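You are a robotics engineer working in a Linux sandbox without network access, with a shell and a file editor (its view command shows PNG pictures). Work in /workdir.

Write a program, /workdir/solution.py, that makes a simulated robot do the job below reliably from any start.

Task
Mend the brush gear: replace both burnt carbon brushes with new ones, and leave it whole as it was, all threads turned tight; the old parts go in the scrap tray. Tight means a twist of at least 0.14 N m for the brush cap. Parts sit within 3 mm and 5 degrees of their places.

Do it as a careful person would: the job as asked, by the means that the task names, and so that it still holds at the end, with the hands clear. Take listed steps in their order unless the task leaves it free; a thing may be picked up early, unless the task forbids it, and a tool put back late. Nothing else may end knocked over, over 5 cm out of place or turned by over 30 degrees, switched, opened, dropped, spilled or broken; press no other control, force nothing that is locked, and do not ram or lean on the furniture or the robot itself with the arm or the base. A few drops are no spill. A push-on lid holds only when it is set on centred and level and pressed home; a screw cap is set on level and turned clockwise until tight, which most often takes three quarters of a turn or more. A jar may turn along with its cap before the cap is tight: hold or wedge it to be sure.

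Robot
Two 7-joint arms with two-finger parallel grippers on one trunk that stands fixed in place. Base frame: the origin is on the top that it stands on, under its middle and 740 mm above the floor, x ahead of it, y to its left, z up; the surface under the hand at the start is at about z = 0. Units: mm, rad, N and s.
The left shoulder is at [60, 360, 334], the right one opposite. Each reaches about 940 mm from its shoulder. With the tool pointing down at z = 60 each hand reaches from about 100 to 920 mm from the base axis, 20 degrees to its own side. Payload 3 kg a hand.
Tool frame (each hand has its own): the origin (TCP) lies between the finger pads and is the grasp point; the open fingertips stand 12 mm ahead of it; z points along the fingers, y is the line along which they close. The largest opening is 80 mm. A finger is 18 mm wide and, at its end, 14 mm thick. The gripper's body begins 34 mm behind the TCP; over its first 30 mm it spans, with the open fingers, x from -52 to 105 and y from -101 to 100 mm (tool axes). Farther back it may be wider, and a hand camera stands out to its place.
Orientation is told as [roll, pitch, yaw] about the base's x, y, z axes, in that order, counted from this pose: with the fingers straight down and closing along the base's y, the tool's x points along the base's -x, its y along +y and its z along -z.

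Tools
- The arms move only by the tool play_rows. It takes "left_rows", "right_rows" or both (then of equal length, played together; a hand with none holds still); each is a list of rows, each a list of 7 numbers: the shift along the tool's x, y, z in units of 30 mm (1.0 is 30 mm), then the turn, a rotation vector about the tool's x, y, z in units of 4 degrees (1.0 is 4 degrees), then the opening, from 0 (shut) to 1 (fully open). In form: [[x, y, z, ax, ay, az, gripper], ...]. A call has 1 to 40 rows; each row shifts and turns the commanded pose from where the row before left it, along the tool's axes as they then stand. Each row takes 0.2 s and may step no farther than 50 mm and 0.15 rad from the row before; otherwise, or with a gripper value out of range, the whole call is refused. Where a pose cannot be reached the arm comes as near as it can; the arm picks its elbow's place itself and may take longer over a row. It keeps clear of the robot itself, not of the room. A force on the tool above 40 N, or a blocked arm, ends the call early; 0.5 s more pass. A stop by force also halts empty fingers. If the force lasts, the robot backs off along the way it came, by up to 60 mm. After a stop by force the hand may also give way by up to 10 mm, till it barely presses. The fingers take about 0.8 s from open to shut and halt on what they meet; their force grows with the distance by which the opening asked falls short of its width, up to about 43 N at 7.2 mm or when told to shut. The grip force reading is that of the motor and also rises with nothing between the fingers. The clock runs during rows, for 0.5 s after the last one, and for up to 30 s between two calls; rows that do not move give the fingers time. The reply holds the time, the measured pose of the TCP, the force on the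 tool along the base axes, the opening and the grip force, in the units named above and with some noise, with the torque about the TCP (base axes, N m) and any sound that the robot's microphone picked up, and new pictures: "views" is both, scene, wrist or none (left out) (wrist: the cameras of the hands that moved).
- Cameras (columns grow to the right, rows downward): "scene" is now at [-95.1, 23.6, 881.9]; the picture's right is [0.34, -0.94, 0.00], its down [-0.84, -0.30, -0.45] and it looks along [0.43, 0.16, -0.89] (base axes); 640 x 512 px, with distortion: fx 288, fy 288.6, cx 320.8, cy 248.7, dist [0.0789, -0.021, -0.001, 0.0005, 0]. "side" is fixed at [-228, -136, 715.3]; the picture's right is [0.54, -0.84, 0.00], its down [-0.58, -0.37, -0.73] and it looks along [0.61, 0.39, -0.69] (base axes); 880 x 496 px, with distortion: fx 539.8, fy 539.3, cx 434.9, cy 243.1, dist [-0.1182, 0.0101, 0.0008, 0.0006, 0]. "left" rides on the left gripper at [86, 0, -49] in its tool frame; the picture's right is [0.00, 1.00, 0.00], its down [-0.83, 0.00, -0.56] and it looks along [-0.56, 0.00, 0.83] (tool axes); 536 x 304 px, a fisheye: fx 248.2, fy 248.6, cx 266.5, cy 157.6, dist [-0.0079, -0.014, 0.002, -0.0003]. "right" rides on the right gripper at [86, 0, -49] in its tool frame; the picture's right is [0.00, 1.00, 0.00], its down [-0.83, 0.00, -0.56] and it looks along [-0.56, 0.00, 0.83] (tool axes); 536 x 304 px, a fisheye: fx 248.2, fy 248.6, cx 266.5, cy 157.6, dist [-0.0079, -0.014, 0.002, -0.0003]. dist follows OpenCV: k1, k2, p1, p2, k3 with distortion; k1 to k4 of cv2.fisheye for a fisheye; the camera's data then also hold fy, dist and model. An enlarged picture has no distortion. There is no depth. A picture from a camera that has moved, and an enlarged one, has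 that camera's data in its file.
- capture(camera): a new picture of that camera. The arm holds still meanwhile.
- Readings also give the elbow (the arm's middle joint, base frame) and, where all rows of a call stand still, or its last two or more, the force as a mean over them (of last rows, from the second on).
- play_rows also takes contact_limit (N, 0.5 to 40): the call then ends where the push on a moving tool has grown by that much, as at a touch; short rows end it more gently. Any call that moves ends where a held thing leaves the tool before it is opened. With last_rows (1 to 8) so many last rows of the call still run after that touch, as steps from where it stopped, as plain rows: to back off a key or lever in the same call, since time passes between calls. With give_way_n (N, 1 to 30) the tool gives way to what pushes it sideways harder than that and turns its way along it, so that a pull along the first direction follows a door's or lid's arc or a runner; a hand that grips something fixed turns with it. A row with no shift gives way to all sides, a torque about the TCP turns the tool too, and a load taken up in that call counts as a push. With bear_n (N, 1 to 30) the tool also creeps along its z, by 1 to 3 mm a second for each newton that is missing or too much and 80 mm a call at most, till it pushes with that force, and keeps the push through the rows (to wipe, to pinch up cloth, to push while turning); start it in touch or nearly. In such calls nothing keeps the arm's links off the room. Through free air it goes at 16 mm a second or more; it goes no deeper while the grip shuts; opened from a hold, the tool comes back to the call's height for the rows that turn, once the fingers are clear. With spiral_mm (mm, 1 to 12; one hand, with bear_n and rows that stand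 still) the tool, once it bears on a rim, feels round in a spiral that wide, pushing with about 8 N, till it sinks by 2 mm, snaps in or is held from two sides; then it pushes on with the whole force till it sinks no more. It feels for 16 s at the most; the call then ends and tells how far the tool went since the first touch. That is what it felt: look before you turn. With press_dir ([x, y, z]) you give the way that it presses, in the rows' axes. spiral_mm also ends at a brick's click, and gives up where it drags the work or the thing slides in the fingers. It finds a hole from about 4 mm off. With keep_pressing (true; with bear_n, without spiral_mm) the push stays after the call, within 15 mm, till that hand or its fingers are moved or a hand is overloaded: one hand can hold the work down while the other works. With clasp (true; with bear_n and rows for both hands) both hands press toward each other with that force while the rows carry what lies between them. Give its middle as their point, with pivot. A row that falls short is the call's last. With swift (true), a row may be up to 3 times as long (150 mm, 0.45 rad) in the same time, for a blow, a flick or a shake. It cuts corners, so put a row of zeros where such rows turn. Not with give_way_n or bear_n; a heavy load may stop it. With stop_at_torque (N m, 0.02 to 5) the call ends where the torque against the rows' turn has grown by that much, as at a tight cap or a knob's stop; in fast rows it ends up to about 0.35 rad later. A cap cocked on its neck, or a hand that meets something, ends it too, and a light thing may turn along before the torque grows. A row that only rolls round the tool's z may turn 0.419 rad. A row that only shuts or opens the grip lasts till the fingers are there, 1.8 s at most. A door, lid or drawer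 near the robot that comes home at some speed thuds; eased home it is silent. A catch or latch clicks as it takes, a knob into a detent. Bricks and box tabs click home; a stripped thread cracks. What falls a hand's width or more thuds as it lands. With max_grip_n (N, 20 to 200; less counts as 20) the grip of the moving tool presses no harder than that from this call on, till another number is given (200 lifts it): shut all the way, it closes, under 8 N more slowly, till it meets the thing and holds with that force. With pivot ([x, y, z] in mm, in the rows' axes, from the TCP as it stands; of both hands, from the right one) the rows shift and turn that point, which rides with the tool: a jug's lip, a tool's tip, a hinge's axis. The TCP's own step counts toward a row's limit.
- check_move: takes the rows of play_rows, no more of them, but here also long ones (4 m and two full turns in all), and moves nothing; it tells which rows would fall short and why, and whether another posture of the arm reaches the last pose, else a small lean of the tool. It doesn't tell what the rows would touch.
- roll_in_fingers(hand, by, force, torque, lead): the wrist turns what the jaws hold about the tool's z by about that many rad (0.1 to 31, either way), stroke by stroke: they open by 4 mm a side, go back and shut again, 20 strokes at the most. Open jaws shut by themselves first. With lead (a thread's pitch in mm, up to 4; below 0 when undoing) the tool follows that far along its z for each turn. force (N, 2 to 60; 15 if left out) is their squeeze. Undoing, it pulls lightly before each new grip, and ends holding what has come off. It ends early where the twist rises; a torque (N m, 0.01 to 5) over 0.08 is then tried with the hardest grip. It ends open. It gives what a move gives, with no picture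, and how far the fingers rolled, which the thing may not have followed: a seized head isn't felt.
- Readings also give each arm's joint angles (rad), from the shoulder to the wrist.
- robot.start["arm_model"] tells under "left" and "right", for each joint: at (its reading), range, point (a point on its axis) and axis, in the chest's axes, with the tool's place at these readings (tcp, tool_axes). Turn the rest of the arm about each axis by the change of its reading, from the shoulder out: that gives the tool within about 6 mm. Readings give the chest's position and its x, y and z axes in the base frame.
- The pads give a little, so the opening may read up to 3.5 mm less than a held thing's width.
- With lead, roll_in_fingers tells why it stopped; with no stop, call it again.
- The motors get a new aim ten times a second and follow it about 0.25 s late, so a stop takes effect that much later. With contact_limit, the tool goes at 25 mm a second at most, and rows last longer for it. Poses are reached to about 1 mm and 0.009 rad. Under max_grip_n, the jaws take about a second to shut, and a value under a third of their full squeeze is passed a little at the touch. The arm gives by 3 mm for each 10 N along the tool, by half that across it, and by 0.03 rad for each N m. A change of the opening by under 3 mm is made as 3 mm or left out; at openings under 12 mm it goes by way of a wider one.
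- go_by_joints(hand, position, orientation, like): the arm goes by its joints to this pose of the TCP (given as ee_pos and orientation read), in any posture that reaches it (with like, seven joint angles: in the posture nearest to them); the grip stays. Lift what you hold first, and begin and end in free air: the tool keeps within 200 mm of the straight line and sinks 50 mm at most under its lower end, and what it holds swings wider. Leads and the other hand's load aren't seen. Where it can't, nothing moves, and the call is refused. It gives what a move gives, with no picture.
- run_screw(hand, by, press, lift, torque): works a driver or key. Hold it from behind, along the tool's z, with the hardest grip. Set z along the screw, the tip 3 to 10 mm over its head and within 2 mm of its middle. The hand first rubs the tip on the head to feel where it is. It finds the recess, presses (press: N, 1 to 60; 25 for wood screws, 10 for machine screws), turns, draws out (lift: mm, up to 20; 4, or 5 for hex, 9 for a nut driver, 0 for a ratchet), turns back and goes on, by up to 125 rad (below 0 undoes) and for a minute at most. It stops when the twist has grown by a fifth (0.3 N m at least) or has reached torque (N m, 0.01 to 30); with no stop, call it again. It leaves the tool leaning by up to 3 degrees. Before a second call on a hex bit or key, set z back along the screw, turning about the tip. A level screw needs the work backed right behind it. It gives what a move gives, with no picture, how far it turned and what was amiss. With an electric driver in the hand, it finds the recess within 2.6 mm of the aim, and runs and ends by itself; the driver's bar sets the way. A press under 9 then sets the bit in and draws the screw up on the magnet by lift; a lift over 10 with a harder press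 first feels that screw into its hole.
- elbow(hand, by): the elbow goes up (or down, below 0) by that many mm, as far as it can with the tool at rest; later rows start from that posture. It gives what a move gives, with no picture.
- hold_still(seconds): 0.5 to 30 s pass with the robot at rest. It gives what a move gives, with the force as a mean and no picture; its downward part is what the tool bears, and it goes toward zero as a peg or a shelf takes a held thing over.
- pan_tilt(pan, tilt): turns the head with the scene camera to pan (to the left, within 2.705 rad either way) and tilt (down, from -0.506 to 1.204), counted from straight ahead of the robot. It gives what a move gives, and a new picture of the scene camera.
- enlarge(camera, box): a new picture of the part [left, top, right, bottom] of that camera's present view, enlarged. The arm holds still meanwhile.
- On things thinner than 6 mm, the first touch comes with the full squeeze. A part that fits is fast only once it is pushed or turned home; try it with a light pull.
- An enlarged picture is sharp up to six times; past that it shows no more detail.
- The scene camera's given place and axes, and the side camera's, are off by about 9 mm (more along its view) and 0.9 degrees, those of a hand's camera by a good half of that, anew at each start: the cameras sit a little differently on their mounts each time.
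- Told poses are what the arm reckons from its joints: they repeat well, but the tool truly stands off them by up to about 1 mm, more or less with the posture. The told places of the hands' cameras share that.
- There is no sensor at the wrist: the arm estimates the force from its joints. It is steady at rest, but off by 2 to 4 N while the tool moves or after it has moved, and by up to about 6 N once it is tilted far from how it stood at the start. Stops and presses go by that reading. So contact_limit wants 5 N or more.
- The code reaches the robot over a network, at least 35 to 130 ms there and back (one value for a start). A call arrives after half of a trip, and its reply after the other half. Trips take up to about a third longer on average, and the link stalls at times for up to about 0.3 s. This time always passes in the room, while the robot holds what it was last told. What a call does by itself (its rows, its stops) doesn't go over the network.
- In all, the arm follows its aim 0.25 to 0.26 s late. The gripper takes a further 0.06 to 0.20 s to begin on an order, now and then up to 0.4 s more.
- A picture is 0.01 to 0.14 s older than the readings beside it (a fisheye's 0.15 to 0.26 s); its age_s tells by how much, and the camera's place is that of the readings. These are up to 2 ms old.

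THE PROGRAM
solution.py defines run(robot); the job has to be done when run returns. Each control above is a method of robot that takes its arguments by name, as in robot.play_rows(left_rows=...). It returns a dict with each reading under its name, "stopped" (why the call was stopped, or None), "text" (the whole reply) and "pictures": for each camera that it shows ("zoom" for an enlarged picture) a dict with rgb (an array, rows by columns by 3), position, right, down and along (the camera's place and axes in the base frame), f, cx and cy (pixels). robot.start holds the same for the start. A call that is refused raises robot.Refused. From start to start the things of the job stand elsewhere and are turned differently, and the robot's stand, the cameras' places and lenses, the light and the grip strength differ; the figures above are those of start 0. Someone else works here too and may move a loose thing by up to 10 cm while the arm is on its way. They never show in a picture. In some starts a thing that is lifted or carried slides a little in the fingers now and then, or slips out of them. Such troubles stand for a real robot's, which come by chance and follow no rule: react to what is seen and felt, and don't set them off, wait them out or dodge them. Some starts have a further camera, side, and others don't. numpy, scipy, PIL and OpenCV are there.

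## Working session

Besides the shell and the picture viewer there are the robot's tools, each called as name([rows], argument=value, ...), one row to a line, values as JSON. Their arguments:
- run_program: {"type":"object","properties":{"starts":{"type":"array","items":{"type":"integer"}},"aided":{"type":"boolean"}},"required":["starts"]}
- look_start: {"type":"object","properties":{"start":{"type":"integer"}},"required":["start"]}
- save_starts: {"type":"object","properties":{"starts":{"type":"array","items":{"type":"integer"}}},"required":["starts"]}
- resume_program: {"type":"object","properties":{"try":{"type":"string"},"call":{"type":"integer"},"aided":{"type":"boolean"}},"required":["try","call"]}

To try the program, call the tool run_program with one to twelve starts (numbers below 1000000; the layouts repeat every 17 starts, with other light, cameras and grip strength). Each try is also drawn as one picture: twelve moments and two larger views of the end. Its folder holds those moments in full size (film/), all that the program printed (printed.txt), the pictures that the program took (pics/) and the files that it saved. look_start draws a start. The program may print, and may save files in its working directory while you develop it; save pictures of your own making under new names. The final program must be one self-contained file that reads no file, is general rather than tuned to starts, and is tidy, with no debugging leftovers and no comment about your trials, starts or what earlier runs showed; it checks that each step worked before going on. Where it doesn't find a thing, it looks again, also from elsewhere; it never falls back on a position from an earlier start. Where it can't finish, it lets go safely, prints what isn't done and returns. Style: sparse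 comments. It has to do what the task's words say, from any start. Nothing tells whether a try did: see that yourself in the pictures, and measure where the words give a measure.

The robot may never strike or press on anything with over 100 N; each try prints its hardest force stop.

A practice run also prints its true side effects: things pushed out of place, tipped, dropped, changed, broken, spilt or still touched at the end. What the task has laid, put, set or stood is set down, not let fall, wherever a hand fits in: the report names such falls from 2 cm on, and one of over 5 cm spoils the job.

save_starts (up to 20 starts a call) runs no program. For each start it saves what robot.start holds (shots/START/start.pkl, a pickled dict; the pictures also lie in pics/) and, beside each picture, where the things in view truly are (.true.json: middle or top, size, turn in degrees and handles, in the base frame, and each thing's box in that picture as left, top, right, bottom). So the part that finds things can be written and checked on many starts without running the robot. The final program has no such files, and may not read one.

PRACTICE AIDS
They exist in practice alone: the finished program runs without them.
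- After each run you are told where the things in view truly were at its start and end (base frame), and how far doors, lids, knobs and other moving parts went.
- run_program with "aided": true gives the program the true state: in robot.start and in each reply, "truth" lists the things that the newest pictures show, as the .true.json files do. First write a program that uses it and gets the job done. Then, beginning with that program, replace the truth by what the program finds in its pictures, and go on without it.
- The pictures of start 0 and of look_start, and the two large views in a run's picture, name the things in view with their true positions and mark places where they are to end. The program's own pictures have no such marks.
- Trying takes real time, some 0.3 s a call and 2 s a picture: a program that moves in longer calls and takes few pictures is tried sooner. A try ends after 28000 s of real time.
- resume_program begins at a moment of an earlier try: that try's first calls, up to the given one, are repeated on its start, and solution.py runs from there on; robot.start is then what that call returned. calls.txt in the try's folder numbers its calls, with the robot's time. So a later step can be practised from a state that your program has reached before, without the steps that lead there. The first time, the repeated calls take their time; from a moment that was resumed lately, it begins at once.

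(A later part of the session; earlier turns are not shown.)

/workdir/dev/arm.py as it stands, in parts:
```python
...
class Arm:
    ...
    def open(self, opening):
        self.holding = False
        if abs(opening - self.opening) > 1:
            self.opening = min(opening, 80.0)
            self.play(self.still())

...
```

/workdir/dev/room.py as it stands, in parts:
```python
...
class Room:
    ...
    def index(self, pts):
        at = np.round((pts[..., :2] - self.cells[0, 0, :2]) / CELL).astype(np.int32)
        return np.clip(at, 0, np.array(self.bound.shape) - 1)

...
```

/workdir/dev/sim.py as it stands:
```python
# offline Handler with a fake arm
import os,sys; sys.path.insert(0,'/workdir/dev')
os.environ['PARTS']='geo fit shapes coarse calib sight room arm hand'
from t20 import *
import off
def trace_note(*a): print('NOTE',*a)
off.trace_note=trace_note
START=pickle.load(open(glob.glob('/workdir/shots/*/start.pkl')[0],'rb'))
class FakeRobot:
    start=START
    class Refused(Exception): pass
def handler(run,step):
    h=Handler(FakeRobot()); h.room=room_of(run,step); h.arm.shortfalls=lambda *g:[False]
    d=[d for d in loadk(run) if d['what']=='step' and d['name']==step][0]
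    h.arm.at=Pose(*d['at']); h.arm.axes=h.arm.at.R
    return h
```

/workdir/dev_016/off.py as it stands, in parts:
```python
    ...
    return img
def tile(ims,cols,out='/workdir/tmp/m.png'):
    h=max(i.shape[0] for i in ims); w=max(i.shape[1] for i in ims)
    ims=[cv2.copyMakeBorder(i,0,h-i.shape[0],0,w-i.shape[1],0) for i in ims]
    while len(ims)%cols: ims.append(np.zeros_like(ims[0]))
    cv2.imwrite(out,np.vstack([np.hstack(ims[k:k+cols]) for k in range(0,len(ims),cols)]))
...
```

run_program(starts=[162,163,164,165,166,167,168,169])

```text
start 162: the program ran to its end; ended at 1348 s after 997 calls; force stops 1, the hardest at 40 N; side effects: none; picture: runs/068_start162/film.png
truly, at the start (base frame, mm): new carbon brush middle [215.0, 138.0, 23.0], turned -101.0 degrees; new carbon brush middle [330.0, 239.0, 23.0], turned -20.0 degrees; brush guard middle [325.0, 99.0, 104.0], turned -135.0 degrees; scrap top [518.0, 227.0, 4.0], turned 132.0 degrees; leaflet middle [655.0, 48.0, 133.0], turned -129.0 degrees; yellow coil middle [559.0, 495.0, 12.0], turned -116.0 degrees; scrap tray middle [518.0, 227.0, 15.0], turned 132.0 degrees; blue coil middle [626.0, 428.0, 12.0], turned -139.0 degrees; hand nut middle [668.0, 350.0, 8.0], turned -135.0 degrees; blue coil middle [626.0, 569.0, 12.0], turned -150.0 degrees; red coil middle [689.0, 499.0, 12.0], turned -155.0 degrees
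truly, at the end (base frame, mm): new carbon brush middle [300.0, 75.0, 81.0], turned -136.0 degrees; new carbon brush middle [350.0, 124.0, 81.0], turned 45.0 degrees; brush guard middle [325.0, 99.0, 104.0], turned -135.0 degrees; burnt carbon brush middle [566.0, 210.0, 14.0], turned 64.0 degrees; burnt carbon brush middle [518.0, 262.0, 27.0], turned -136.0 degrees; scrap top [535.0, 241.0, 4.0], turned 128.0 degrees; scrap tray middle [535.0, 241.0, 15.0], turned 128.0 degrees; leaflet middle [655.0, 48.0, 133.0], turned -129.0 degrees
test drop taking off the guard [358. -50. 178.]
LOST a part has slipped from the fingers
lost guard [358.  -49.2 141.2] yaw64.9 z[  0.  -0. 100.] 81.5
found guard [325.   97.9  95.4] yaw44.9 z[  0.   0. 100.] 99.2
test drop unscrewing cap 1 [268. 239.  49.]
LOST a part has slipped from the fingers
lost brush cap [268.  239.   42.3] yaw-91.1 z[  0.   0. 100.] 182.6
found brush cap [250.3 265.8  14. ] yaw-174.1 z[  0.   0. 100.] 203.7
test drop unscrewing cap 2 [289.  95. 137.]
LOST a part has slipped from the fingers
lost brush cap [288.5  94.6 131.9] yaw-52.8 z[ -0.   0. 100.] 258.2
found brush cap [299.7  73.6 100. ] yaw-135.1 z[  0.   0. 100.] 280.2
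test drop scrapping burnt brush 1 [451. 185. 152.]
LOST a part has slipped from the fingers
lost burnt brush [450.6 184.7 129.5] yaw44.8 z[ -0.  -0. 100.] 357.9
found burnt brush [448.8 206.6  10. ] yaw63.8 z[-90.  44.   0.] 400.6
LOST a burnt brush is not where it was set down
lost burnt brush [550.4 217.7  14. ] yaw-25.8 z[44. 90. -0.] 432.4
found burnt brush [565.5 208.2  14. ] yaw-115.7 z[-90.  43.   0.] 533.8
test drop scrapping burnt brush 2 [520. 261.  76.]
LOST a part has slipped from the fingers
lost burnt brush [519.9 261.2  54.7] yaw44.5 z[ -0.  -1. 100.] 558.6
found burnt brush [515.2 263.9  27. ] yaw46.9 z[  0.   0. 100.] 602.0
test drop screwing on cap 1 [336. 139. 141.]
LOST a part has slipped from the fingers
lost brush cap [335.8 139.8 135.9] yaw-46.6 z[ -0.  -1. 100.] 698.4
found brush cap [191.  365.4  18.8] yaw76.9 z[23. 97.  0.] 733.2
test drop putting the guard back [340.  25. 183.]
LOST a part has slipped from the fingers
lost guard [340.2  24.1 147.2] yaw55.0 z[ -0.   0. 100.] 1155.3
found guard [363.1 -51.7  19.4] yaw64.7 z[  0.   0. 100.] 1171.8
LOST a part has slipped from the fingers
lost guard [363.3 -51.9 146.8] yaw64.7 z[ -1.   0. 100.] 1189.7
found guard [390.5 -56.4  23.5] yaw62.1 z[ 88. -47.   0.] 1207.1
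slid guard 1306.6
MISS guard
end 1347.5

start 163: the program ran to its end; ended at 585 s after 389 calls; force stops 0; side effects: none; picture: runs/068_start163/film.png
truly, at the start (base frame, mm): new carbon brush middle [215.0, 248.0, 23.0], turned 82.0 degrees; new carbon brush middle [275.0, 221.0, 23.0], turned -135.0 degrees; brush guard middle [290.0, 64.0, 104.0], turned -135.0 degrees; scrap top [459.0, 222.0, 4.0], turned -135.0 degrees; leaflet middle [531.0, 22.0, 133.0], turned -136.0 degrees; yellow coil middle [523.0, 460.0, 12.0], turned -116.0 degrees; blue coil middle [590.0, 392.0, 12.0], turned -139.0 degrees; blue coil middle [590.0, 534.0, 12.0], turned -150.0 degrees; red coil middle [654.0, 463.0, 12.0], turned -155.0 degrees; hand nut middle [633.0, 315.0, 8.0], turned -135.0 degrees; scrap tray middle [459.0, 222.0, 15.0], turned -135.0 degrees
truly, at the end (base frame, mm): new carbon brush middle [215.0, 248.0, 23.0], turned 82.0 degrees; new carbon brush middle [414.0, -14.0, 10.0], turned -131.0 degrees; brush cap middle [318.0, 320.0, 14.0], turned -136.0 degrees; brush cap middle [295.0, -140.0, 14.0], turned -177.0 degrees; brush guard middle [179.0, 130.0, 30.0], turned -95.0 degrees; burnt carbon brush middle [442.0, 203.0, 27.0], turned -135.0 degrees; burnt carbon brush middle [480.0, 240.0, 27.0], turned -135.0 degrees; scrap top [459.0, 222.0, 4.0], turned -135.0 degrees; leaflet middle [560.0, -13.0, 133.0], turned -124.0 degrees
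test drop taking off the guard [289.  66. 176.]
LOST a part has slipped from the fingers
lost guard [288.9  65.6 139.7] yaw45.1 z[ -0.   0. 100.] 80.0
found guard [289.5  65.4  95.4] yaw45.0 z[  0.   0. 100.] 97.7
test drop unscrewing cap 1 [322. 346.  48.]
LOST a part has slipped from the fingers
lost brush cap [322.7 346.   42. ] yaw-29.8 z[  0.   0. 100.] 184.0
found brush cap [317.6 322.   14. ] yaw-5.2 z[  0.   0. 100.] 199.8
test drop unscrewing cap 2 [ 321. -176.   48.]
LOST a part has slipped from the fingers
lost brush cap [ 321.6 -175.7   41.8] yaw-67.2 z[ -0.   0. 100.] 261.7
found brush cap [ 294.8 -137.9   14. ] yaw-5.5 z[  0.   0. 100.] 296.6
test drop scrapping burnt brush 1 [314.  90. 145.]
LOST a part has slipped from the fingers
lost burnt brush [314.7  89.2 123.6] yaw44.8 z[ -0.   0. 100.] 318.5
found burnt brush [314.7  89.5  83. ] yaw45.0 z[  0.   0. 100.] 338.6
test drop fitting new brush 1 [313.  90. 156.]
LOST a part has slipped from the fingers
lost new brush [312.9  89.8 134.9] yaw44.6 z[ -0.   0. 100.] 416.6
Stopped: a new brush cannot be found. Not done: fitting new brush 1, fitting new brush 2, screwing on cap 1, screwing on cap 2, putting the guard back, taking the hand away.

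start 164: the program ran to its end; ended at 1107 s after 766 calls; force stops 0; side effects: none; picture: runs/068_start164/film.png
truly, at the start (base frame, mm): new carbon brush middle [232.0, 167.0, 23.0], turned 140.0 degrees; new carbon brush middle [460.0, 364.0, 23.0], turned -171.0 degrees; brush guard middle [290.0, 64.0, 104.0], turned -135.0 degrees; scrap top [492.0, 188.0, 4.0], turned -117.0 degrees; leaflet middle [561.0, -50.0, 133.0], turned -142.0 degrees; yellow coil middle [523.0, 460.0, 12.0], turned -116.0 degrees; blue coil middle [590.0, 392.0, 12.0], turned -139.0 degrees; blue coil middle [590.0, 534.0, 12.0], turned -150.0 degrees; hand nut middle [633.0, 315.0, 8.0], turned -135.0 degrees; scrap tray middle [492.0, 188.0, 15.0], turned -117.0 degrees; red coil middle [654.0, 463.0, 12.0], turned -155.0 degrees
truly, at the end (base frame, mm): new carbon brush middle [265.0, 39.0, 81.0], turned 45.0 degrees; new carbon brush middle [315.0, 89.0, 81.0], turned -135.0 degrees; brush guard middle [290.0, 64.0, 104.0], turned -135.0 degrees; burnt carbon brush middle [484.0, 164.0, 27.0], turned -135.0 degrees; burnt carbon brush middle [507.0, 211.0, 27.0], turned -135.0 degrees; scrap top [492.0, 188.0, 4.0], turned -117.0 degrees; leaflet middle [561.0, -50.0, 133.0], turned -142.0 degrees; scrap tray middle [492.0, 188.0, 15.0], turned -117.0 degrees
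test drop taking off the guard [160.  94.  84.]
LOST a part has slipped from the fingers
lost guard [160.1  94.4  47.3] yaw24.8 z[  0.   0. 100.] 83.9
found guard [168.2  98.5  19.4] yaw25.4 z[  0.   0. 100.] 103.0
test drop unscrewing cap 1 [268. 238. 137.]
test drop unscrewing cap 2 [304. 328.  48.]
CLINGS
test drop fitting new brush 2 [257.  75. 155.]
LOST a part has slipped from the fingers
lost new brush [257.2  74.8 135. ] yaw-157.9 z[  0.  -0. 100.] 355.0
found new brush [239.8 106.   11.5] yaw-176.6 z[   6. -100.    0.] 408.5
test drop fitting new brush 2 [ 267. -122.   83.]
LOST a part has slipped from the fingers
lost guard [ 267.3 -121.9   47.3] yaw45.6 z[  0.   0. 100.] 434.6
found guard [ 264.7 -131.8   19.4] yaw48.0 z[  0.   0. 100.] 458.8
test drop screwing on cap 1 [312. 101. 142.]
LOST a part has slipped from the fingers
lost brush cap [311.8 101.1 136.2] yaw52.4 z[  0.  -0. 100.] 622.7
found brush cap [239.1 190.   14. ] yaw5.9 z[  0.   0. 100.] 646.2
MISS brush cap
MISS brush cap
test drop putting the guard back [288. -98. 184.]
LOST a part has slipped from the fingers
lost guard [287.6 -97.6 147.6] yaw-16.7 z[  0.   0. 100.] 1046.9
found guard [ 284.5 -130.3   19.4] yaw-33.7 z[  0.   0. 100.] 1072.4
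end 1107.1

start 165: the program ran to its end; ended at 584 s after 377 calls; force stops 4, the hardest at 40 N; side effects: none; picture: runs/068_start165/film.png
truly, at the start (base frame, mm): new carbon brush middle [296.0, 248.0, 23.0], turned 165.0 degrees; new carbon brush middle [406.0, 158.0, 6.0], turned 85.0 degrees; brush guard middle [290.0, 64.0, 104.0], turned -135.0 degrees; scrap top [484.0, 214.0, 4.0], turned -146.0 degrees; leaflet middle [561.0, -9.0, 133.0], turned -127.0 degrees; yellow coil middle [523.0, 460.0, 12.0], turned -116.0 degrees; blue coil middle [590.0, 534.0, 12.0], turned -150.0 degrees; blue coil middle [590.0, 392.0, 12.0], turned -139.0 degrees; red coil middle [654.0, 463.0, 12.0], turned -155.0 degrees; hand nut middle [633.0, 315.0, 8.0], turned -135.0 degrees; scrap tray middle [484.0, 214.0, 15.0], turned -146.0 degrees; connection board middle [721.0, 368.0, 9.0], turned -135.0 degrees
truly, at the end (base frame, mm): new carbon brush middle [296.0, 248.0, 23.0], turned 165.0 degrees; new carbon brush middle [178.0, 163.0, 6.0], turned 8.0 degrees; brush cap middle [353.0, 409.0, 19.0], turned 31.0 degrees; brush cap middle [249.0, 202.0, 14.0], turned -90.0 degrees; brush guard middle [286.0, -103.0, 30.0], turned -135.0 degrees; burnt carbon brush middle [463.0, 199.0, 27.0], turned -135.0 degrees; burnt carbon brush middle [124.0, 113.0, 6.0], turned -87.0 degrees; scrap top [484.0, 214.0, 4.0], turned -146.0 degrees; scrap tray middle [484.0, 214.0, 15.0], turned -146.0 degrees
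test drop taking off the guard [290.  63. 176.]
LOST a part has slipped from the fingers
lost guard [290.2  62.9 139.8] yaw45.1 z[ -0.   0. 100.] 145.3
found guard [290.3  62.5  95.4] yaw45.0 z[  0.   0. 100.] 163.4
test drop unscrewing cap 1 [289. 134. 138.]
LOST a part has slipped from the fingers
lost brush cap [289.3 133.3 131.6] yaw-61.9 z[ -1.   0. 100.] 242.0
found brush cap [352.2 410.2  14. ] yaw0.5 z[  0.   0. 100.] 329.0
test drop unscrewing cap 2 [266.  38. 136.]
LOST a part has slipped from the fingers
lost brush cap [266.5  38.4 129.5] yaw-27.9 z[ -0.  -0. 100.] 393.8
found brush cap [265.4  38.1 100. ] yaw45.0 z[  0.   0. 100.] 423.9
test drop scrapping burnt brush 2 [392. 137. 150.]
LOST a part has slipped from the fingers
lost burnt brush [392.1 136.8 129.3] yaw45.1 z[  0.  -0. 100.] 515.3
found burnt brush [198.2 111.    6. ] yaw9.7 z[-29. -96.   0.] 536.1
Stopped: there is no room to set a burnt brush down. Not done: scrapping burnt brush 2, fitting new brush 1, fitting new brush 2, screwing on cap 1, screwing on cap 2, putting the guard back, taking the hand away.

start 166: the program ran to its end; ended at 602 s after 390 calls; force stops 0; side effects: none; picture: runs/068_start166/film.png
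truly, at the start (base frame, mm): new carbon brush middle [327.0, 311.0, 23.0], turned 62.0 degrees; new carbon brush middle [430.0, 430.0, 23.0], turned 156.0 degrees; brush guard middle [290.0, 64.0, 104.0], turned -135.0 degrees; scrap top [462.0, 209.0, 4.0], turned -146.0 degrees; leaflet middle [558.0, -40.0, 133.0], turned -144.0 degrees; yellow coil middle [523.0, 460.0, 12.0], turned -116.0 degrees; blue coil middle [590.0, 534.0, 12.0], turned -150.0 degrees; blue coil middle [590.0, 392.0, 12.0], turned -139.0 degrees; red coil middle [654.0, 463.0, 12.0], turned -155.0 degrees; hand nut middle [633.0, 315.0, 8.0], turned -135.0 degrees; scrap tray middle [462.0, 209.0, 15.0], turned -146.0 degrees; connection board middle [721.0, 368.0, 9.0], turned -135.0 degrees
truly, at the end (base frame, mm): new carbon brush middle [315.0, 89.0, 81.0], turned 45.0 degrees; new carbon brush middle [265.0, 39.0, 81.0], turned -135.0 degrees; brush guard middle [290.0, 64.0, 104.0], turned -135.0 degrees; burnt carbon brush middle [442.0, 193.0, 27.0], turned -135.0 degrees; burnt carbon brush middle [485.0, 222.0, 27.0], turned -135.0 degrees; scrap top [462.0, 209.0, 4.0], turned -146.0 degrees; leaflet middle [558.0, -40.0, 133.0], turned -144.0 degrees; scrap tray middle [462.0, 209.0, 15.0], turned -146.0 degrees
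test drop taking off the guard [229. 146. 178.]
LOST a part has slipped from the fingers
lost guard [228.8 145.4 141. ] yaw77.2 z[  0.  -0. 100.] 81.3
found guard [288.9  63.3  93.4] yaw45.1 z[  0.   0. 100.] 98.8
test drop putting the guard back [225. 150. 184.]
LOST a part has slipped from the fingers
lost guard [225.2 150.1 147.5] yaw78.8 z[ -0.   0. 100.] 546.5
found guard [213.3 170.   19.4] yaw86.0 z[  0.   0. 100.] 563.9
end 602.4

start 167: the program ran to its end; ended at 655 s after 419 calls; force stops 0; side effects: none; picture: runs/068_start167/film.png
truly, at the start (base frame, mm): new carbon brush middle [399.0, 200.0, 6.0], turned -172.0 degrees; new carbon brush middle [164.0, 131.0, 23.0], turned 95.0 degrees; brush guard middle [290.0, 64.0, 104.0], turned -135.0 degrees; scrap top [495.0, 240.0, 4.0], turned -128.0 degrees; leaflet middle [612.0, 7.0, 133.0], turned -143.0 degrees; blue coil middle [590.0, 392.0, 12.0], turned -139.0 degrees; yellow coil middle [523.0, 460.0, 12.0], turned -116.0 degrees; red coil middle [654.0, 463.0, 12.0], turned -155.0 degrees; hand nut middle [633.0, 315.0, 8.0], turned -135.0 degrees; blue coil middle [590.0, 534.0, 12.0], turned -150.0 degrees; scrap tray middle [495.0, 240.0, 15.0], turned -128.0 degrees; connection board middle [721.0, 368.0, 9.0], turned -135.0 degrees
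truly, at the end (base frame, mm): new carbon brush middle [314.0, 88.0, 81.0], turned 45.0 degrees; new carbon brush middle [302.0, 44.0, 80.0], turned -133.0 degrees; brush cap middle [305.0, 331.0, 14.0], turned -135.0 degrees; brush cap middle [441.0, 136.0, 14.0], turned -155.0 degrees; brush guard middle [303.0, -85.0, 30.0], turned -135.0 degrees; burnt carbon brush middle [480.0, 219.0, 27.0], turned -137.0 degrees; burnt carbon brush middle [513.0, 260.0, 27.0], turned -115.0 degrees; scrap top [495.0, 240.0, 4.0], turned -128.0 degrees; leaflet middle [612.0, 7.0, 133.0], turned -143.0 degrees; scrap tray middle [495.0, 240.0, 15.0], turned -128.0 degrees
test drop taking off the guard [290.  64. 176.]
LOST a part has slipped from the fingers
lost guard [290.6  64.6 139.9] yaw45.1 z[ -0.   0. 100.] 112.5
found guard [290.5  64.3  95.4] yaw45.0 z[  0.   0. 100.] 129.6
test drop unscrewing cap 1 [304. 328.  48.]
LOST a part has slipped from the fingers
lost brush cap [303.9 327.9  41.9] yaw-29.5 z[ -0.  -0. 100.] 212.9
found brush cap [305.7 331.3  14. ] yaw-2.1 z[  0.   0. 100.] 228.6
test drop scrapping burnt brush 1 [436. 189. 150.]
LOST a part has slipped from the fingers
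lost burnt brush [436.2 188.6 128.7] yaw45.1 z[  0.   0. 100.] 308.9
found burnt brush [400.7 163.6  23. ] yaw44.6 z[  0.   0. 100.] 328.4
test drop fitting new brush 1 [249. 142. 157.]
LOST a part has slipped from the fingers
lost new brush [248.1 141.9 134.8] yaw-125.5 z[ -0.   0. 100.] 478.5
found new brush [213.8 169.7  23. ] yaw-119.3 z[  0.   0. 100.] 497.8
test drop fitting new brush 2 [266.  39. 157.]
LOST a part has slipped from the fingers
lost new brush [265.7  39.1 135.8] yaw44.9 z[  0.  -0. 100.] 551.0
found new brush [303.7  43.4  80. ] yaw43.7 z[ 29. -96.   0.] 604.0
Stopped: there is no room to set a new brush down. Not done: fitting new brush 2, screwing on cap 1, screwing on cap 2, putting the guard back, taking the hand away.

start 168: the program ran to its end; ended at 486 s after 332 calls; force stops 0; side effects: br burnt0 was dropped, not set down; picture: runs/068_start168/film.png
truly, at the start (base frame, mm): new carbon brush middle [382.0, -24.0, 23.0], turned -84.0 degrees; new carbon brush middle [241.0, 256.0, 23.0], turned 0.0 degrees; brush guard middle [290.0, 64.0, 104.0], turned -135.0 degrees; scrap top [490.0, 194.0, 4.0], turned -147.0 degrees; leaflet middle [556.0, -63.0, 133.0], turned -142.0 degrees; yellow coil middle [523.0, 460.0, 12.0], turned -116.0 degrees; blue coil middle [590.0, 392.0, 12.0], turned -139.0 degrees; blue coil middle [590.0, 534.0, 12.0], turned -150.0 degrees; red coil middle [654.0, 463.0, 12.0], turned -155.0 degrees; hand nut middle [633.0, 315.0, 8.0], turned -135.0 degrees; scrap tray middle [490.0, 194.0, 15.0], turned -147.0 degrees; connection board middle [721.0, 368.0, 9.0], turned -135.0 degrees
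truly, at the end (base frame, mm): new carbon brush middle [382.0, -24.0, 23.0], turned -84.0 degrees; new carbon brush middle [241.0, 256.0, 23.0], turned 0.0 degrees; brush cap middle [177.0, 148.0, 14.0], turned 166.0 degrees; brush cap middle [285.0, 203.0, 14.0], turned 35.0 degrees; brush guard middle [141.0, 230.0, 24.0], turned -119.0 degrees; burnt carbon brush middle [514.0, 235.0, 10.0], turned 82.0 degrees; burnt carbon brush middle [265.0, 39.0, 81.0], turned -135.0 degrees; scrap top [491.0, 194.0, 4.0], turned -147.0 degrees; scrap tray middle [491.0, 194.0, 15.0], turned -147.0 degrees; hand nut middle [633.0, 315.0, 8.0], turned -135.0 degrees; blue coil middle [590.0, 392.0, 12.0], turned -139.0 degrees; yellow coil middle [523.0, 460.0, 12.0], turned -116.0 degrees; red coil middle [654.0, 463.0, 12.0], turned -155.0 degrees; connection board middle [721.0, 368.0, 9.0], turned -135.0 degrees; leaflet middle [556.0, -63.0, 133.0], turned -142.0 degrees; blue coil middle [590.0, 534.0, 12.0], turned -150.0 degrees
test drop taking off the guard [201. 117. 178.]
LOST a part has slipped from the fingers
lost guard [200.7 117.4 141.1] yaw77.4 z[ -0.   0. 100.] 77.7
found guard [131.6 236.7  23.5] yaw60.9 z[ 87. -49.   0.] 93.8
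test drop scrapping burnt brush 1 [490. 196. 150.]
LOST a part has slipped from the fingers
lost burnt brush [489.9 196.1 129.4] yaw45.3 z[  0.   0. 100.] 262.5
Stopped: a burnt brush cannot be found. Not done: scrapping burnt brush 1, scrapping burnt brush 2, fitting new brush 1, fitting new brush 2, screwing on cap 1, screwing on cap 2, putting the guard back, taking the hand away.

start 169: the program ran to its end; ended at 683 s after 460 calls; force stops 4, the hardest at 40 N; side effects: none; picture: runs/068_start169/film.png
truly, at the start (base frame, mm): new carbon brush middle [154.0, 131.0, 23.0], turned -133.0 degrees; new carbon brush middle [326.0, -24.0, 23.0], turned 0.0 degrees; brush guard middle [290.0, 64.0, 104.0], turned -135.0 degrees; scrap top [487.0, 162.0, 4.0], turned -129.0 degrees; leaflet middle [539.0, -44.0, 133.0], turned -135.0 degrees; blue coil middle [590.0, 392.0, 12.0], turned -139.0 degrees; hand nut middle [633.0, 315.0, 8.0], turned -135.0 degrees; scrap tray middle [487.0, 162.0, 15.0], turned -129.0 degrees; yellow coil middle [523.0, 460.0, 12.0], turned -116.0 degrees; red coil middle [654.0, 463.0, 12.0], turned -155.0 degrees; connection board middle [721.0, 368.0, 9.0], turned -135.0 degrees
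truly, at the end (base frame, mm): new carbon brush middle [265.0, 39.0, 81.0], turned -135.0 degrees; new carbon brush middle [315.0, 89.0, 81.0], turned 45.0 degrees; brush guard middle [290.0, 64.0, 104.0], turned -135.0 degrees; burnt carbon brush middle [472.0, 142.0, 27.0], turned -135.0 degrees; burnt carbon brush middle [505.0, 183.0, 27.0], turned -135.0 degrees; scrap top [487.0, 162.0, 4.0], turned -129.0 degrees; leaflet middle [539.0, -44.0, 133.0], turned -135.0 degrees; scrap tray middle [487.0, 162.0, 15.0], turned -129.0 degrees
test drop taking off the guard [291.  64. 175.]
LOST a part has slipped from the fingers
lost guard [290.7  64.2 139.2] yaw45.2 z[  0.  -0. 100.] 78.1
found guard [290.6  64.6  95.4] yaw45.1 z[  0.   0. 100.] 94.8
test drop unscrewing cap 1 [315.  90. 136.]
LOST a part has slipped from the fingers
lost brush cap [315.1  89.9 130.2] yaw-29.6 z[  0.   0. 100.] 193.1
found brush cap [315.   89.5 100. ] yaw45.1 z[  0.   0. 100.] 215.7
test drop putting the guard back [242. 164. 183.]
LOST a part has slipped from the fingers
lost guard [242.4 163.3 147.3] yaw78.7 z[ -0.  -0. 100.] 630.0
found guard [234.5 184.3  19.4] yaw85.5 z[  0.   0. 100.] 646.4
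end 682.8
```

```bash
cd /workdir; for r in 163 168; do echo "=== $r"; tac runs/068_start$r/log.txt | sed '/TEST DROP/q' | tac | grep -v '^  t' | cut -c1-170 | head -70; done; cat dev/t70.py | head -50
```

```text
=== 163
NOTE TEST DROP ('fitting new brush 1', 'new brush') [312.7  90.  156.1]
NOTE LOST a part has slipped from the fingers
LOST new brush [312.9  89.8 134.9] yaw44.6 z[ -0.   0. 100.]  
NOTE on seat 0.019552116190630166 1
    seed new brush 0@443,-86:0.24>0.10
    seed new brush 0@455,-65:0.21>0.09
    seed new brush 1@209,103:0.43>0.11
    seed new brush 1@170,64:0.37>0.11
    seed new brush 1@512,-74:0.35>0.22
    seed new brush 1@212,121:0.33>0.11
    seed new brush 1@206,85:0.28>0.12
    seed new brush 2@209,106:0.50>0.11
    seed new brush 2@479,166:0.48>0.09
    seed new brush 2@497,184:0.42>0.06
    seed new brush 2@209,127:0.40>0.11
    seed new brush 2@170,67:0.40>0.10
    seed new brush 3@212,106:0.40>0.08
    seed new brush 3@212,127:0.29>0.07
    seed new brush 3@170,61:0.28>0.11
    seed new brush 3@209,88:0.27>0.09
    seed new brush 3@512,-2:0.26>0.15
    seed new brush 4@212,106:0.40>0.10
    seed new brush 4@212,127:0.29>0.06
    seed new brush 4@170,61:0.28>0.10
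    seed new brush 4@209,88:0.27>0.09
    seed new brush 4@512,-2:0.26>0.14
NOTE on seat 0.021558984141497112 0
    seed new brush 0@209,96:0.18>0.12
    seed new brush 0@443,-87:0.16>0.01
    seed new brush 0@455,-66:0.15>0.05
    seed new brush 1@209,102:0.50>0.14
    seed new brush 1@302,-120:0.43>0.19
    seed new brush 1@212,120:0.43>0.13
    seed new brush 1@170,63:0.42>0.12
    seed new brush 1@320,306:0.40>0.17
    seed new brush 2@308,-123:0.53>0.20
    seed new brush 2@209,105:0.52>0.16
    seed new brush 2@320,303:0.51>0.17
    seed new brush 2@173,66:0.46>0.15
    seed new brush 2@290,-120:0.42>0.23
    seed new brush 3@212,105:0.46>0.11
    seed new brush 3@302,-120:0.46>0.26
    seed new brush 3@320,303:0.43>0.17
    seed new brush 3@215,123:0.40>0.07
    seed new brush 3@215,144:0.35>0.05
    seed new brush 4@212,105:0.46>0.11
    seed new brush 4@302,-120:0.46>0.21
    seed new brush 4@320,303:0.43>0.17
    seed new brush 4@215,123:0.40>0.06
    seed new brush 4@215,144:0.35>0.06
GLANCE 342 new brush [ 299.8 -131.9   11.5] yaw-151.9 z[ 47. -88.   0.] -> [ 299. -138.    6.] yaw24.7 z[91. 42.  0.] 0.19 
GLANCE 349 new brush [ 299.8 -131.9   11.5] yaw-151.9 z[ 47. -88.   0.] -> [ 290.8 -139.4   11.5] yaw-140.9 z[-63.  78.   0.] 0.22 
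GLANCE 357 new brush [ 299.8 -131.9   11.5] yaw-151.9 z[ 47. -88.   0.] -> [ 299.5 -139.7    6. ] yaw-34.8 z[ 82. -57.   0.] 0.23 
    short [([417.0, 405.0, 290.0], 65, 0)] row 4, 5 (row 4: the arm is stretched; short by 55.0 mm and 0.175 rad; no clear posture reaches the last pose from here)
    short [([417.0, 405.0, 290.0], 65, 0)] row 4, 5 (row 4: the arm is stretched; short by 55.0 mm and 0.0 rad; no clear posture reaches the last pose from here)
    short [([247.0, 390.0, 290.0], 45, 0)] row 3, 4 (row 3: the arm would meet the other arm; short by 117.0 mm and 0.541 rad; no clear posture reaches the last pose from
    short [([247.0, 390.0, 290.0], 45, 0)] row 5, 6 (row 5: the arm would meet the other arm; short by 87.0 mm and 0.0 rad; no clear posture reaches the last pose from he
NOTE on seat 0.020751081968940988 0
    seed new brush 0@752,549:0.24>0.15
    seed new brush 0@443,-87:0.19>0.01
    seed new brush 0@458,-66:0.17>0.06
    seed new brush 0@206,93:0.15>0.20
    seed new brush 1@731,378:0.57>0.30
    seed new brush 1@209,102:0.51>0.14
    seed new brush 1@170,63:0.45>0.12
    seed new brush 1@212,120:0.44>0.13
    seed new brush 1@-34,618:0.43>0.20
    seed new brush 2@209,105:0.54>0.16
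    seed new brush 2@320,303:0.50>0.17
    seed new brush 2@308,-123:0.49>0.20
=== 168
NOTE TEST DROP ('scrapping burnt brush 1', 'burnt brush') [490.1 196.  149.9]
NOTE LOST a part has slipped from the fingers
LOST burnt brush [489.9 196.1 129.4] yaw45.3 z[  0.   0. 100.]  
NOTE on seat 0.007879737806382672 0
    seed burnt brush 0@302,47:0.35>0.22
    seed burnt brush 1@515,239:0.57>0.45
    seed burnt brush 1@512,257:0.45>0.22
    seed burnt brush 1@293,53:0.37>0.16
    seed burnt brush 1@341,83:0.30>0.15
    seed burnt brush 1@509,221:0.27>0.24
    seed burnt brush 2@506,239:0.43>0.30
    seed burnt brush 2@518,254:0.39>0.20
    seed burnt brush 2@290,53:0.39>0.19
    seed burnt brush 2@341,98:0.34>0.14
    seed burnt brush 2@524,236:0.29>0.29
    seed burnt brush 3@512,239:0.59>0.33
    seed burnt brush 3@515,257:0.39>0.20
    seed burnt brush 3@290,53:0.31>0.19
    seed burnt brush 3@509,221:0.26>0.22
    seed burnt brush 3@344,80:0.24>0.11
    seed burnt brush 4@512,239:0.59>0.36
    seed burnt brush 4@515,257:0.39>0.23
    seed burnt brush 4@290,53:0.31>0.21
    seed burnt brush 4@509,221:0.26>0.31
    seed burnt brush 4@344,80:0.24>0.16
GLANCE 190 burnt brush [513.8 236.9  10. ] yaw74.7 z[26. 96.  0.] -> [513. 236.  10.] yaw73.3 z[29. 96.  0.] 0.23 
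GLANCE 195 burnt brush [513.8 236.9  10. ] yaw74.7 z[26. 96.  0.] -> [514.1 237.1  10. ] yaw75.2 z[25. 97.  0.] 0.30 
GLANCE 201 burnt brush [513.8 236.9  10. ] yaw74.7 z[26. 96.  0.] -> [514.1 237.3  10. ] yaw75.5 z[25. 97.  0.] 0.34 
GLANCE 206 burnt brush [292.   47.5  97. ] yaw42.1 z[  0.   0. 100.] -> [294.1  45.9  84. ] yaw-56.7 z[-84. -55.   0.] 0.08 
GLANCE 211 burnt brush [292.   47.5  97. ] yaw42.1 z[  0.   0. 100.] -> [281.3  35.7  97. ] yaw132.3 z[  0.   0. 100.] 0.07 
GLANCE 217 burnt brush [292.   47.5  97. ] yaw42.1 z[  0.   0. 100.] -> [306.4  52.9  85.5] yaw174.1 z[10. 99.  0.] 0.12 
NOTE on seat 0.004414340091965857 0
    seed burnt brush 1@515,243:0.55>0.41
    seed burnt brush 1@518,261:0.39>0.19
    seed burnt brush 1@575,522:0.32>0.17
    seed burnt brush 1@509,225:0.31>0.41
    seed burnt brush 1@287,57:0.28>0.08
    seed burnt brush 2@512,252:0.42>0.23
    seed burnt brush 2@506,234:0.38>0.26
    seed burnt brush 2@524,237:0.27>0.26
    seed burnt brush 2@338,84:0.26>0.10
    seed burnt brush 2@575,522:0.24>0.15
    seed burnt brush 3@512,240:0.56>0.28
    seed burnt brush 3@515,258:0.38>0.18
    seed burnt brush 3@509,222:0.28>0.26
    seed burnt brush 3@572,513:0.22>0.23
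    seed burnt brush 3@290,51:0.20>0.06
    seed burnt brush 4@512,240:0.56>0.30
    seed burnt brush 4@515,258:0.38>0.20
    seed burnt brush 4@509,222:0.28>0.23
    seed burnt brush 4@572,513:0.22>0.19
    seed burnt brush 4@290,51:0.20>0.07
GLANCE 254 burnt brush [513.7 237.   10. ] yaw75.1 z[26. 97.  0.] -> [515.4 236.2  10. ] yaw75.0 z[26. 97.  0.] 0.30 
GLANCE 259 burnt brush [513.7 237.   10. ] yaw75.1 z[26. 97.  0.] -> [514.  237.3  10. ] yaw75.2 z[26. 97.  0.] 0.32 
GLANCE 265 burnt brush [513.7 237.   10. ] yaw75.1 z[26. 97.  0.] -> [514.3 237.2  10. ] yaw75.4 z[25. 97.  0.] 0.30 
    short [([564.0, 480.0, 139.0], 60, 0)] row 2, 3, 4, 5 (row 2: the arm is stretched; short by 23.0 mm and 0.14 rad; no clear posture reaches the last pose from here)
    short [([564.0, 480.0, 139.0], 60, 0)] row 5, 6, 7 (row 5: the arm is stretched; short by 74.0 mm and 0.506 rad; no clear posture reaches the last pose from here)
    short [([529.0, 419.0, 174.0], 60, -18)] row 3, 4, 5 (row 3: the arm is stretched; short by 32.0 mm and 0.297 rad; no clear posture reaches the last pose from here)
    short [([529.0, 419.0, 174.0], 60, -18)] row 6, 7 (row 6: the arm is stretched; short by 45.0 mm and 0.0 rad; no clear posture reaches the last pose from here)
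    short [([615.0, 488.0, 139.0], 140, 0)] row 3, 4, 5, 6, 7 (row 3: the arm is stretched; short by 52.0 mm and 0.576 rad; no clear posture reaches the last pose from he
    short [([615.0, 488.0, 139.0], 140, 0)] row 5, 6, 7, 8, 9 (row 5: the arm is stretched; short by 6.0 mm and 0.052 rad; no clear posture reaches the last pose from her
    short [([668.0, 443.0, 174.0], 140, -18)] row 3, 4, 5, 6, 7 (row 3: the arm is stretched; short by 36.0 mm and 0.384 rad; no clear posture reaches the last pose from 
    short [([668.0, 443.0, 174.0], 140, -18)] row 6, 7, 8, 9 (row 6: the arm is stretched; short by 20.0 mm and 0.192 rad; no clear posture reaches the last pose from her
    short [([547.0, 528.0, 139.0], -20, 0)] row 2, 3, 4 (row 2: the arm is stretched; short by 80.0 mm and 0.035 rad; no clear posture reaches the last pose from here)
    short [([547.0, 528.0, 139.0], -20, 0)] row 4, 5, 6 (row 4: the arm is stretched; short by 108.0 mm and 0.052 rad; no clear posture reaches the last pose from here)
    short [([481.0, 553.0, 174.0], -20, -18)] row 2, 3, 4 (row 2: the arm is stretched; short by 82.0 mm and 0.087 rad; no clear posture reaches the last pose from here)
    short [([481.0, 553.0, 174.0], -20, -18)] row 4, 5, 6 (row 4: the arm is stretched; short by 104.0 mm and 0.122 rad; no clear posture reaches the last pose from here)
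    short [([416.0, 405.0, 290.0], 65, 0)] row 4, 5 (row 4: the arm is stretched; short by 55.0 mm and 0.175 rad; no clear posture reaches the last pose from here)
    short [([416.0, 405.0, 290.0], 65, 0)] row 4, 5 (row 4: the arm is stretched; short by 55.0 mm and 0.0 rad; no clear posture reaches the last pose from here)
    short [([247.0, 391.0, 290.0], 45, 0)] row 3, 4 (row 3: the arm would meet the other arm; short by 118.0 mm and 0.541 rad; no clear posture reaches the last pose from
from sim import *
KINDS={k.name:k for k in (GUARD,CAP,NEW)}
run='/workdir/runs/'+sys.argv[1]; ims=[]
calls=[int(l.split()[0]) for l in open(run+'/calls.txt') if 'enlarge' in l]; P=sorted(glob.glob(run+'/pics/*_zoom.png'))
K=loadk(run)
for no in map(int,sys.argv[2:]):
    d=[d for d in K if d['call']==no and d['what'] in('grip','glance','sits')]
    v=load(P[calls.index(no)],K[2]['mount'])
    if d and d[0]['what']=='grip': im=draw(v,KINDS[d[0]['kind']].shape,Pose(*d[0]['at'])*Pose(*d[0]['grip']),k=1)
    elif d and d[0]['what']=='glance': im=draw(v,KINDS[d[0]['kind']].shape,Pose(*d[0]['pose']),k=1)
    else: im=np.ascontiguousarray(v.pic['rgb'][...,::-1])
    ims.append(cv2.resize(im,(420,420)))
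tile(ims,4)
```

```bash
cd /workdir; cat > pics.py <<'X'
# pics.py RUN callno... : tiles of the enlarged pictures of those calls
import sys,glob
from PIL import Image, ImageDraw
run='/workdir/runs/'+sys.argv[1]
calls=[int(l.split()[0]) for l in open(run+'/calls.txt') if 'enlarge' in l]; P=sorted(glob.glob(run+'/pics/*_zoom.png'))
a=sys.argv[2:]
if a[0]=='from': a=[c for c in calls if c>=int(a[1])][:int(a[2])]
a=[int(x) for x in a]; S=420 if len(a)<=6 else 340; n=3 if len(a)<=6 else 4
W=Image.new('RGB',(S*n,S*((len(a)+n-1)//n)))
for i,c in enumerate(a):
    im=Image.open(P[calls.index(c)]).resize((S,S)); ImageDraw.Draw(im).text((4,4),str(c),fill=(0,255,0)); W.paste(im,(i%n*S,i//n*S))
W.save('/workdir/tmp/m.png'); print(a)
X
grep enlarge runs/068_start163/calls.txt | tail -22 | awk '{printf "%s:%s ",$1,$2}'; python pics.py 068_start163 from 270 12; cat dev/sim.py
```

```text
236:350.6 244:361.0 252:370.3 256:375.2 265:386.6 273:396.3 278:402.7 292:422.3 297:427.8 304:436.7 307:448.8 316:461.1 320:465.2 325:470.9 330:476.1 335:481.5 342:512.4 349:520.8 357:532.0 363:539.7 370:548.4 383:559.3 [273, 278, 292, 297, 304, 307, 316, 320, 325, 330, 335, 342]
# offline Handler with a fake arm
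import os,sys; sys.path.insert(0,'/workdir/dev')
os.environ['PARTS']='geo fit shapes coarse calib sight room arm hand'
from t20 import *
import off
def trace_note(*a): print('NOTE',*a)
off.trace_note=trace_note
START=pickle.load(open(glob.glob('/workdir/shots/*/start.pkl')[0],'rb'))
class FakeRobot:
    start=START
    class Refused(Exception): pass
def handler(run,step):
    h=Handler(FakeRobot()); h.room=room_of(run,step); h.arm.shortfalls=lambda *g:[False]
    d=[d for d in loadk(run) if d['what']=='step' and d['name']==step][0]
    h.arm.at=Pose(*d['at']); h.arm.axes=h.arm.at.R
    return h
```

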